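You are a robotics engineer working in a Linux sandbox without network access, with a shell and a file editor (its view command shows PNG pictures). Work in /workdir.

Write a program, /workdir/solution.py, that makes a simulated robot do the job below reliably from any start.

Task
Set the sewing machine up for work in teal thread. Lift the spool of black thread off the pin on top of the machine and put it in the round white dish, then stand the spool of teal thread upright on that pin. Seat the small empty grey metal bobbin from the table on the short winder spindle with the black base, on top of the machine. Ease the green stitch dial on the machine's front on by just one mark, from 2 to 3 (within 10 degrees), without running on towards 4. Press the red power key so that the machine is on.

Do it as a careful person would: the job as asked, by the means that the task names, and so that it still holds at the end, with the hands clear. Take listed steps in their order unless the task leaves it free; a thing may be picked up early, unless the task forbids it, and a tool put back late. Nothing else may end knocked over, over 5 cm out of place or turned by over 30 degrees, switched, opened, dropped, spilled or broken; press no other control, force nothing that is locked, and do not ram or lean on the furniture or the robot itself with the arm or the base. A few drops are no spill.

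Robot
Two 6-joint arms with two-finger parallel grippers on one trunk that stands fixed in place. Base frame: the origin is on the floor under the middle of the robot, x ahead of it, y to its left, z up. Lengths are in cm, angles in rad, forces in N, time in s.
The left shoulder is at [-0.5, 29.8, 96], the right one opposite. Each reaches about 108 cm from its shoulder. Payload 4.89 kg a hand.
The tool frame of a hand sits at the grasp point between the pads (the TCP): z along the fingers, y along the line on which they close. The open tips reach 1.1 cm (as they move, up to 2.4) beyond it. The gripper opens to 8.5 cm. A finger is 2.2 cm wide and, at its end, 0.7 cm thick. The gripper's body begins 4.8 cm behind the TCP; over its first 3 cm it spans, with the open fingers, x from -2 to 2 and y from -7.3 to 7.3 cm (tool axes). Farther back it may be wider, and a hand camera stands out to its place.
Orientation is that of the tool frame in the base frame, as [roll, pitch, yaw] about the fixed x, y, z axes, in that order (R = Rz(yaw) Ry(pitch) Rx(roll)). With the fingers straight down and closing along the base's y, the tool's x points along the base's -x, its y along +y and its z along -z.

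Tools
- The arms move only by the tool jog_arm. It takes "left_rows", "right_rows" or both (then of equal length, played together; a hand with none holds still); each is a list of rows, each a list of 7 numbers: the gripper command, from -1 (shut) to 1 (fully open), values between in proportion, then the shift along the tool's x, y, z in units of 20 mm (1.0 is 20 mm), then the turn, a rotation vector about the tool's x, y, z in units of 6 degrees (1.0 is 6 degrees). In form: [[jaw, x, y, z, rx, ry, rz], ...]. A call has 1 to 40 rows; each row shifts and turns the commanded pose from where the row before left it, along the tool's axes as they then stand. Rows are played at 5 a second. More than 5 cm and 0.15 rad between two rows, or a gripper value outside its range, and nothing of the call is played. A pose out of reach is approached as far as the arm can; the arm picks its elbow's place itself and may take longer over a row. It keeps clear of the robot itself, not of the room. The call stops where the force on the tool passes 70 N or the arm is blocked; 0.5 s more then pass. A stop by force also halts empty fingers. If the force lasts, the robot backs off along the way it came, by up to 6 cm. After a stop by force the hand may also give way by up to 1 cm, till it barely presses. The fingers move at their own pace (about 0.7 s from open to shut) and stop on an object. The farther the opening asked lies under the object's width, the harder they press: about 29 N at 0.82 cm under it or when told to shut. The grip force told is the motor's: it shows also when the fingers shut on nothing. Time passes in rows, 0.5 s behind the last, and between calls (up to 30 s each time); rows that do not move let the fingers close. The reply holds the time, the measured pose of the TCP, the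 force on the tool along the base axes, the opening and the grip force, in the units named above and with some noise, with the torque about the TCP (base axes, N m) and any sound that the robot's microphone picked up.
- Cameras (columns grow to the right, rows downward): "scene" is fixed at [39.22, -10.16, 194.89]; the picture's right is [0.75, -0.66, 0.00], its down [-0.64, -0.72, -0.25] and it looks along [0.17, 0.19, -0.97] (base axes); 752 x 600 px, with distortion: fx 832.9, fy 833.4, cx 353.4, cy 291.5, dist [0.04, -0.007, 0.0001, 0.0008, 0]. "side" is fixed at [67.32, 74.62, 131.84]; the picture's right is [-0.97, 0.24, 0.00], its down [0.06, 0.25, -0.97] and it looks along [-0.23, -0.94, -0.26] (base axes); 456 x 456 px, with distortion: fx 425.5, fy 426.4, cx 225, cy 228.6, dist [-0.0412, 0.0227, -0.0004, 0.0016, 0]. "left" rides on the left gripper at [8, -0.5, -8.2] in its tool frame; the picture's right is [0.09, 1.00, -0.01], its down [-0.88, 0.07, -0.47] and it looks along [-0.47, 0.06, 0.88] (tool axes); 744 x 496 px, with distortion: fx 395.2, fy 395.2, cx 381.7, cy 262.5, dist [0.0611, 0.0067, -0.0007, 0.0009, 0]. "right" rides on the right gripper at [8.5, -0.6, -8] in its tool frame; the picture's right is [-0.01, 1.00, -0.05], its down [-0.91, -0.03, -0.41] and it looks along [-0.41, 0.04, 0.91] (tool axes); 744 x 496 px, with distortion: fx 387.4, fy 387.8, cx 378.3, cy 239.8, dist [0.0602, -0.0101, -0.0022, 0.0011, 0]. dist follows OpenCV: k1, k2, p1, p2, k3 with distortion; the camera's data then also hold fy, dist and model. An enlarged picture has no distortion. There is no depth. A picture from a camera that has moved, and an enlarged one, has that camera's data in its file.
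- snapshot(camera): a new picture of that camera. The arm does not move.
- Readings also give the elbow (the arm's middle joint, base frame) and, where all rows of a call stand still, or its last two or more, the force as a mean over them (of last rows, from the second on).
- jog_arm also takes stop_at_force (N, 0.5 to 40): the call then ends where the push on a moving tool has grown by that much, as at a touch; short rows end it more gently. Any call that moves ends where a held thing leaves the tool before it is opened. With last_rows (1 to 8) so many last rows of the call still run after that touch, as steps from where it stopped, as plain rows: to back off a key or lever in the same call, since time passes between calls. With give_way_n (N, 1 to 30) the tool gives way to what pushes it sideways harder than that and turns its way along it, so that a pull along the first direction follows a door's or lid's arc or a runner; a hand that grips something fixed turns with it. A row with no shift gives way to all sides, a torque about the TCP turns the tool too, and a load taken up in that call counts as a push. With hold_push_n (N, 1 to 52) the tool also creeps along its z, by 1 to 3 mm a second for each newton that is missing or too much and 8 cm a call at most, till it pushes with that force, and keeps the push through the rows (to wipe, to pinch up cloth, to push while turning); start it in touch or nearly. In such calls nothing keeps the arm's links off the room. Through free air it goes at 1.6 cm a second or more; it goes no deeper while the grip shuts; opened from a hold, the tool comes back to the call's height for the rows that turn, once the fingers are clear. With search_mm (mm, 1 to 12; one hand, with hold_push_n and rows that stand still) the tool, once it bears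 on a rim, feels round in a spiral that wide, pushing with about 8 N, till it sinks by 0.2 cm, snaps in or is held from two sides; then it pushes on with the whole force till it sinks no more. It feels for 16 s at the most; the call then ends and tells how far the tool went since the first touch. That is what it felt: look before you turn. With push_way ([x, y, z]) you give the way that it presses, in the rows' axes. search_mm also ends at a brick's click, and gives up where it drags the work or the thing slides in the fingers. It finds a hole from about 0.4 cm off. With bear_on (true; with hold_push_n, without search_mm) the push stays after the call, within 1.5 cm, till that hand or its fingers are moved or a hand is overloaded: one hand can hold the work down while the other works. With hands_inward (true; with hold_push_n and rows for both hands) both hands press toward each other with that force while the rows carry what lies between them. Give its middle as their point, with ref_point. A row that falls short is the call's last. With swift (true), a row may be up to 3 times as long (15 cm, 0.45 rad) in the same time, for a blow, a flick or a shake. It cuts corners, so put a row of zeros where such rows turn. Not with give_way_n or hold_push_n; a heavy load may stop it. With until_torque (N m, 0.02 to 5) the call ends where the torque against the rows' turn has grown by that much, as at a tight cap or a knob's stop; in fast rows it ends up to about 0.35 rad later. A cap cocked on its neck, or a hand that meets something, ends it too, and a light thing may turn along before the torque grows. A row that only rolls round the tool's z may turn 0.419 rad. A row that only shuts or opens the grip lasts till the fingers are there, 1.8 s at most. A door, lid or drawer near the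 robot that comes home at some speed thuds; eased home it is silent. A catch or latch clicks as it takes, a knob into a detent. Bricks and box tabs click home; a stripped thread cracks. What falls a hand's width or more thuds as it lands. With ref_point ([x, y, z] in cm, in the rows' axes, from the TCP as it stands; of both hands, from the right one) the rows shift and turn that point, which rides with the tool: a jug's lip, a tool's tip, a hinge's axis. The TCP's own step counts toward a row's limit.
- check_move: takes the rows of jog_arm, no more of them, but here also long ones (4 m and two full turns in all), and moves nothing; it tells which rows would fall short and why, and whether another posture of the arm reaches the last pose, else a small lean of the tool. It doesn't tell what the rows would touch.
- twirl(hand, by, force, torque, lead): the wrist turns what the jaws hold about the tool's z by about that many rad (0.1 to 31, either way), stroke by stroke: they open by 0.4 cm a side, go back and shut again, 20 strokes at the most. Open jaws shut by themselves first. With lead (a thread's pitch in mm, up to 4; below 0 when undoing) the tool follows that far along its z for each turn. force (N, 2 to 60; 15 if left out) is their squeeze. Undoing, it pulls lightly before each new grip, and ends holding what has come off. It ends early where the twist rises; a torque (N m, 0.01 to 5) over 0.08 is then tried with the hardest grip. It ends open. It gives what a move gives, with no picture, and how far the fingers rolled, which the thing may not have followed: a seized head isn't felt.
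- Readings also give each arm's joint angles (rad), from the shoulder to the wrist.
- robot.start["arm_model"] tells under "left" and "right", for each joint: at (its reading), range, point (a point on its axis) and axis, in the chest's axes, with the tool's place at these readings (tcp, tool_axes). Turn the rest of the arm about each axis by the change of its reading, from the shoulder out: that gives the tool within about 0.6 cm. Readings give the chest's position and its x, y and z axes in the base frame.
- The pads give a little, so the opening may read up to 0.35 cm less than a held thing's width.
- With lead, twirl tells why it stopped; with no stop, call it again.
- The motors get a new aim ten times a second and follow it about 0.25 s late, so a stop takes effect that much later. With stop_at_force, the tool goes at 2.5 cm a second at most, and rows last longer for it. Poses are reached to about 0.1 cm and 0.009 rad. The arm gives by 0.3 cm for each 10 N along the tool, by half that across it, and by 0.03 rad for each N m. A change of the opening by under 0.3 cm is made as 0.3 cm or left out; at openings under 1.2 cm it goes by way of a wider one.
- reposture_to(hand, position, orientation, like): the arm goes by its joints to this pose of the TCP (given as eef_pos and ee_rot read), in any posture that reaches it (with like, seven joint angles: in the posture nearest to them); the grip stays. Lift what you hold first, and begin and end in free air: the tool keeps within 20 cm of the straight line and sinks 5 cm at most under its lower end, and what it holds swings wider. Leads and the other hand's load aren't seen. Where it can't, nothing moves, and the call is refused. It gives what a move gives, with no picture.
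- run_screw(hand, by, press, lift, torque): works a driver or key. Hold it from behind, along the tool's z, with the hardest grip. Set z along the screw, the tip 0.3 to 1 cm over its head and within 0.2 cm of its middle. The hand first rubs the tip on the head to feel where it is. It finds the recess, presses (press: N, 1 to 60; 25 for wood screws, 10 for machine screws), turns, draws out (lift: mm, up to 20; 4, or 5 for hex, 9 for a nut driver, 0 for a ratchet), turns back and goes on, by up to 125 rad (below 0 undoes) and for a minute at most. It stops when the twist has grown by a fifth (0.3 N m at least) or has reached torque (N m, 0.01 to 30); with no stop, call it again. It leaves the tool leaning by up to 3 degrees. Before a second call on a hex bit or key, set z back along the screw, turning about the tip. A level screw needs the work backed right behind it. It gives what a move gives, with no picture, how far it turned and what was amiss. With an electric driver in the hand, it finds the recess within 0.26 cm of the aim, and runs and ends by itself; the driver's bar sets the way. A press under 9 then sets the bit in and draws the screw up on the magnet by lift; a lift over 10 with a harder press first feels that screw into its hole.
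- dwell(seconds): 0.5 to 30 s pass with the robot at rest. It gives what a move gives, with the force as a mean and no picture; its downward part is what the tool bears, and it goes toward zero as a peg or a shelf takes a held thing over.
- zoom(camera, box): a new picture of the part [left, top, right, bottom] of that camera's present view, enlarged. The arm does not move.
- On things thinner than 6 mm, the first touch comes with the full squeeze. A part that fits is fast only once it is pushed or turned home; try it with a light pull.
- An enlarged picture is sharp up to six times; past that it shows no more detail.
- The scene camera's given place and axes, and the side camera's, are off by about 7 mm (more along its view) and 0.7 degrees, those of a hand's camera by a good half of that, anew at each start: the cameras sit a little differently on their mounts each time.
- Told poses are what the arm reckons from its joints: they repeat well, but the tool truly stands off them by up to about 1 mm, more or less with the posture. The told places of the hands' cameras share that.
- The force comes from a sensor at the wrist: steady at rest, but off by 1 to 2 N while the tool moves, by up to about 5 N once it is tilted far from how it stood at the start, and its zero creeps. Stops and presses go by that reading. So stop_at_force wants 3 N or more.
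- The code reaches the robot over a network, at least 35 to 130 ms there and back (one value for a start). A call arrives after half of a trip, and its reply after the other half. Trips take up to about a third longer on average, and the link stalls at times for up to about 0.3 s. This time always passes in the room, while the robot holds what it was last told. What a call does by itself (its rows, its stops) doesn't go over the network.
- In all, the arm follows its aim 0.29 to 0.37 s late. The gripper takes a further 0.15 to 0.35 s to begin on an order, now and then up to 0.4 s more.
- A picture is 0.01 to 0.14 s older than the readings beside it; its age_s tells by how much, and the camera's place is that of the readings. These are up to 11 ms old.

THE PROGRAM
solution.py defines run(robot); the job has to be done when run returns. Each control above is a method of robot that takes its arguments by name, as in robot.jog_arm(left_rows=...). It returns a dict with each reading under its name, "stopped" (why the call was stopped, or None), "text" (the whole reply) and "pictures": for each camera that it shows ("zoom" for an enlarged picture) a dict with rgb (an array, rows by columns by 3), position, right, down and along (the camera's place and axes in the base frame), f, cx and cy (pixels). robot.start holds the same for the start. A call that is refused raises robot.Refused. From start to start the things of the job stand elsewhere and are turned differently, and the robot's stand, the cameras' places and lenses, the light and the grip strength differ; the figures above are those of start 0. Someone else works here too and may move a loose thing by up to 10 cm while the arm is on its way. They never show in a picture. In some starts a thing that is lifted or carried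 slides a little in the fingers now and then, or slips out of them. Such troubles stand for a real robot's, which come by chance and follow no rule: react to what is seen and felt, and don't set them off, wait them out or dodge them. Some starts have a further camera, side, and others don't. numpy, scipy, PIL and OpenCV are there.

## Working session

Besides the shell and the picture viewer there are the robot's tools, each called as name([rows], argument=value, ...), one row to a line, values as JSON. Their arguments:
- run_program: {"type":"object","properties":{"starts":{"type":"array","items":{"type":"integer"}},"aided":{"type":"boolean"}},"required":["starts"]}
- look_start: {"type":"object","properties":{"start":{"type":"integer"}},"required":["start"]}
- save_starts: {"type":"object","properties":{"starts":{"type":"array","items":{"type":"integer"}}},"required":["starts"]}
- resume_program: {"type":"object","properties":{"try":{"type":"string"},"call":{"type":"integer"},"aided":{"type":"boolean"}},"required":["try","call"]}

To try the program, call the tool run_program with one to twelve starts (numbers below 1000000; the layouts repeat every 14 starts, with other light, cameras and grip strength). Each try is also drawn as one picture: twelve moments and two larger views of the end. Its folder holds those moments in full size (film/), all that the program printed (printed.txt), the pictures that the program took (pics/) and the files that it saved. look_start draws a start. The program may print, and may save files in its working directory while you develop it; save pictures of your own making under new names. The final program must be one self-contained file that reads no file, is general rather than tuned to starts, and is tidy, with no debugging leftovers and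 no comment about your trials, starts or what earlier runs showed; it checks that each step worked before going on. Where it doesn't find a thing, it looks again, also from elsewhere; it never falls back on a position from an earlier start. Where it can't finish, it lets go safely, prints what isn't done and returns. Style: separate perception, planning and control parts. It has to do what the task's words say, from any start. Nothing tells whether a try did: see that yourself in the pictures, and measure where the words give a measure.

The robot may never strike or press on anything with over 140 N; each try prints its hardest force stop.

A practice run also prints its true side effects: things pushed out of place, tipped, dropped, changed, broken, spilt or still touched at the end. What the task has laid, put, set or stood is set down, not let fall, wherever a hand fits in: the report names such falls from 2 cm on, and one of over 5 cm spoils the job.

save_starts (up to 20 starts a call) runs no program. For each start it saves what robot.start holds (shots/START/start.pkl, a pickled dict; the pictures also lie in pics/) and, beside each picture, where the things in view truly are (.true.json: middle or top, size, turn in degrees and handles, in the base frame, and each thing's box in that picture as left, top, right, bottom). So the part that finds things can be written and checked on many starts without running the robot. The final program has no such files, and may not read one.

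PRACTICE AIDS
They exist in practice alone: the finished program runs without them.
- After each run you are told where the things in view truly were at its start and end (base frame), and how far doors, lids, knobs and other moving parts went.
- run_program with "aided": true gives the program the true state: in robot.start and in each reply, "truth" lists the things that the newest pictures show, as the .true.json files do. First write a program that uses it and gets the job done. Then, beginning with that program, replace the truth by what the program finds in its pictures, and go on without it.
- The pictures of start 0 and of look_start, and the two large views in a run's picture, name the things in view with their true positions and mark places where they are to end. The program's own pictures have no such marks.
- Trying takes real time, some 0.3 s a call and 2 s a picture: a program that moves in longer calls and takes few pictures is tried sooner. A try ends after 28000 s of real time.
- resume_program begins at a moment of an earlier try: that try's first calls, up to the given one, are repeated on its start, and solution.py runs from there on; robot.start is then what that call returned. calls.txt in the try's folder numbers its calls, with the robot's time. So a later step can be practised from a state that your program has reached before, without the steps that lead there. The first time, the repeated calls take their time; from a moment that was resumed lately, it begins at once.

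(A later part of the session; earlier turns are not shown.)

View /workdir/dev/m1.png

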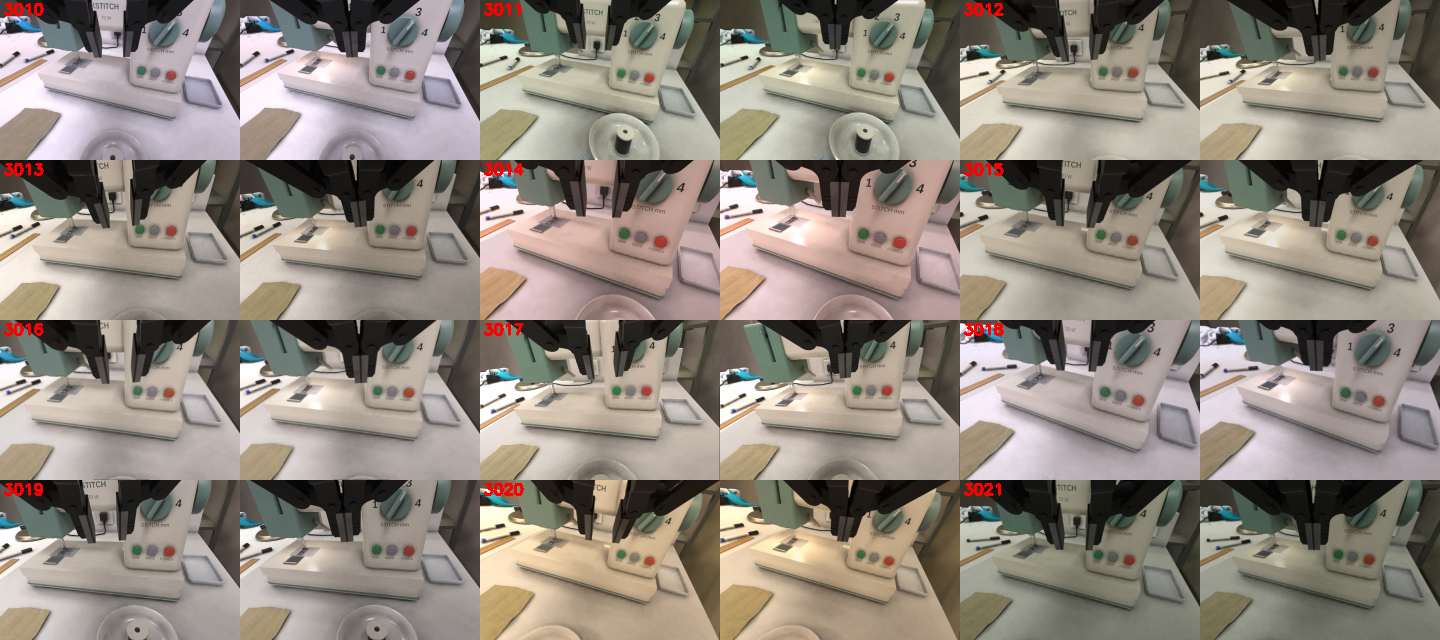

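View /workdir/dev/m2.png

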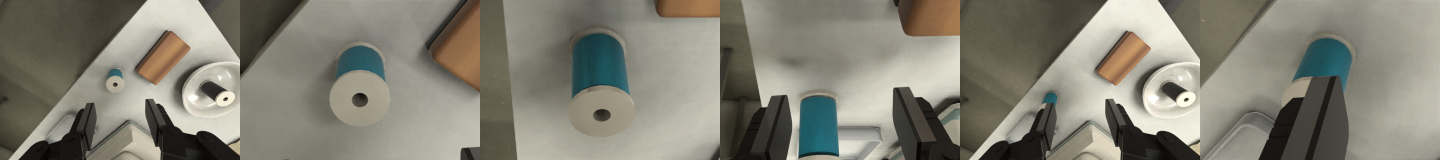

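View /workdir/runs/018_start3012/film.png

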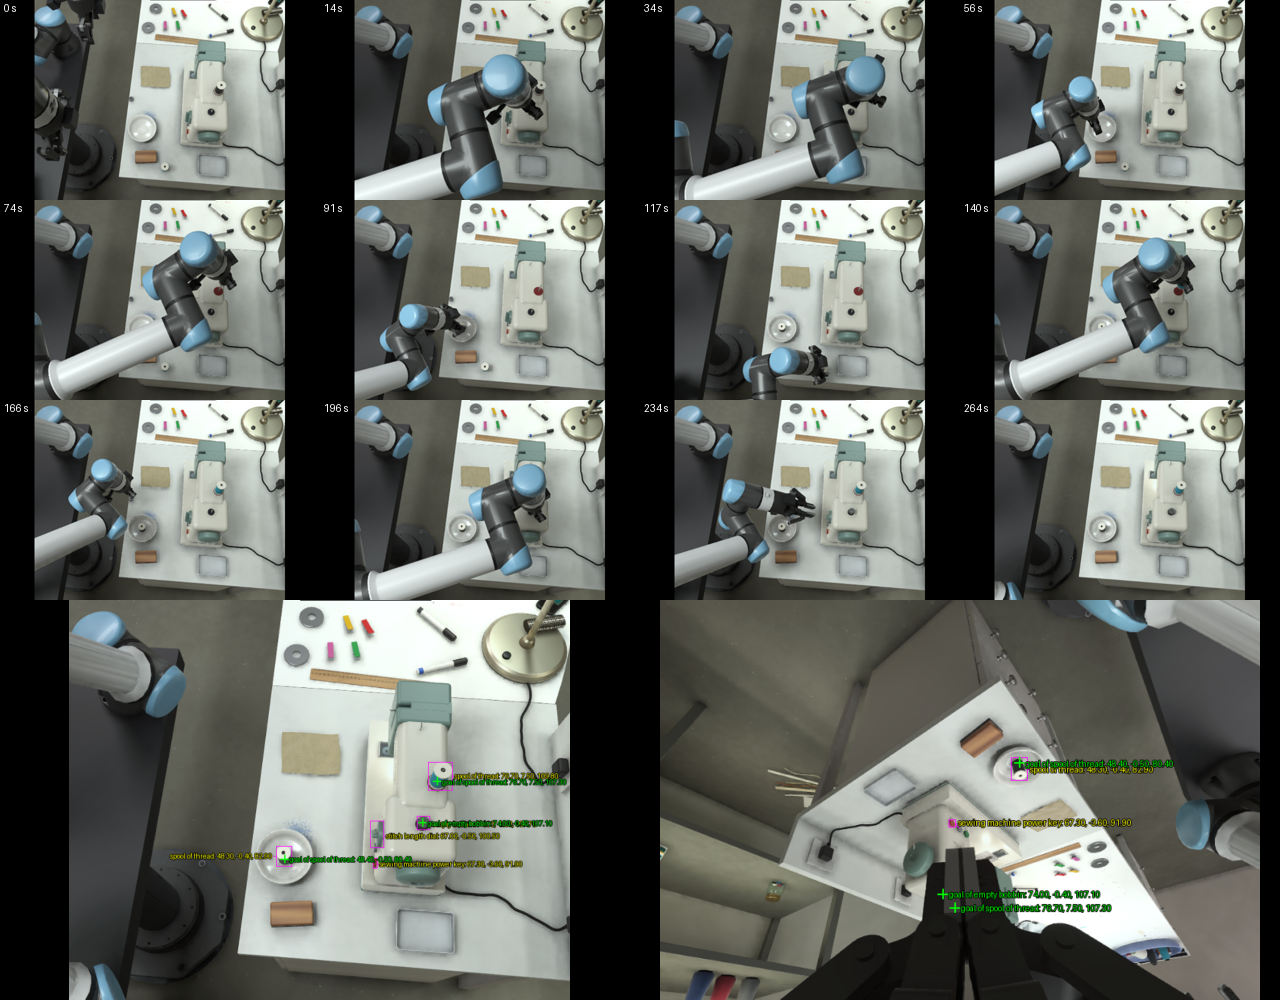

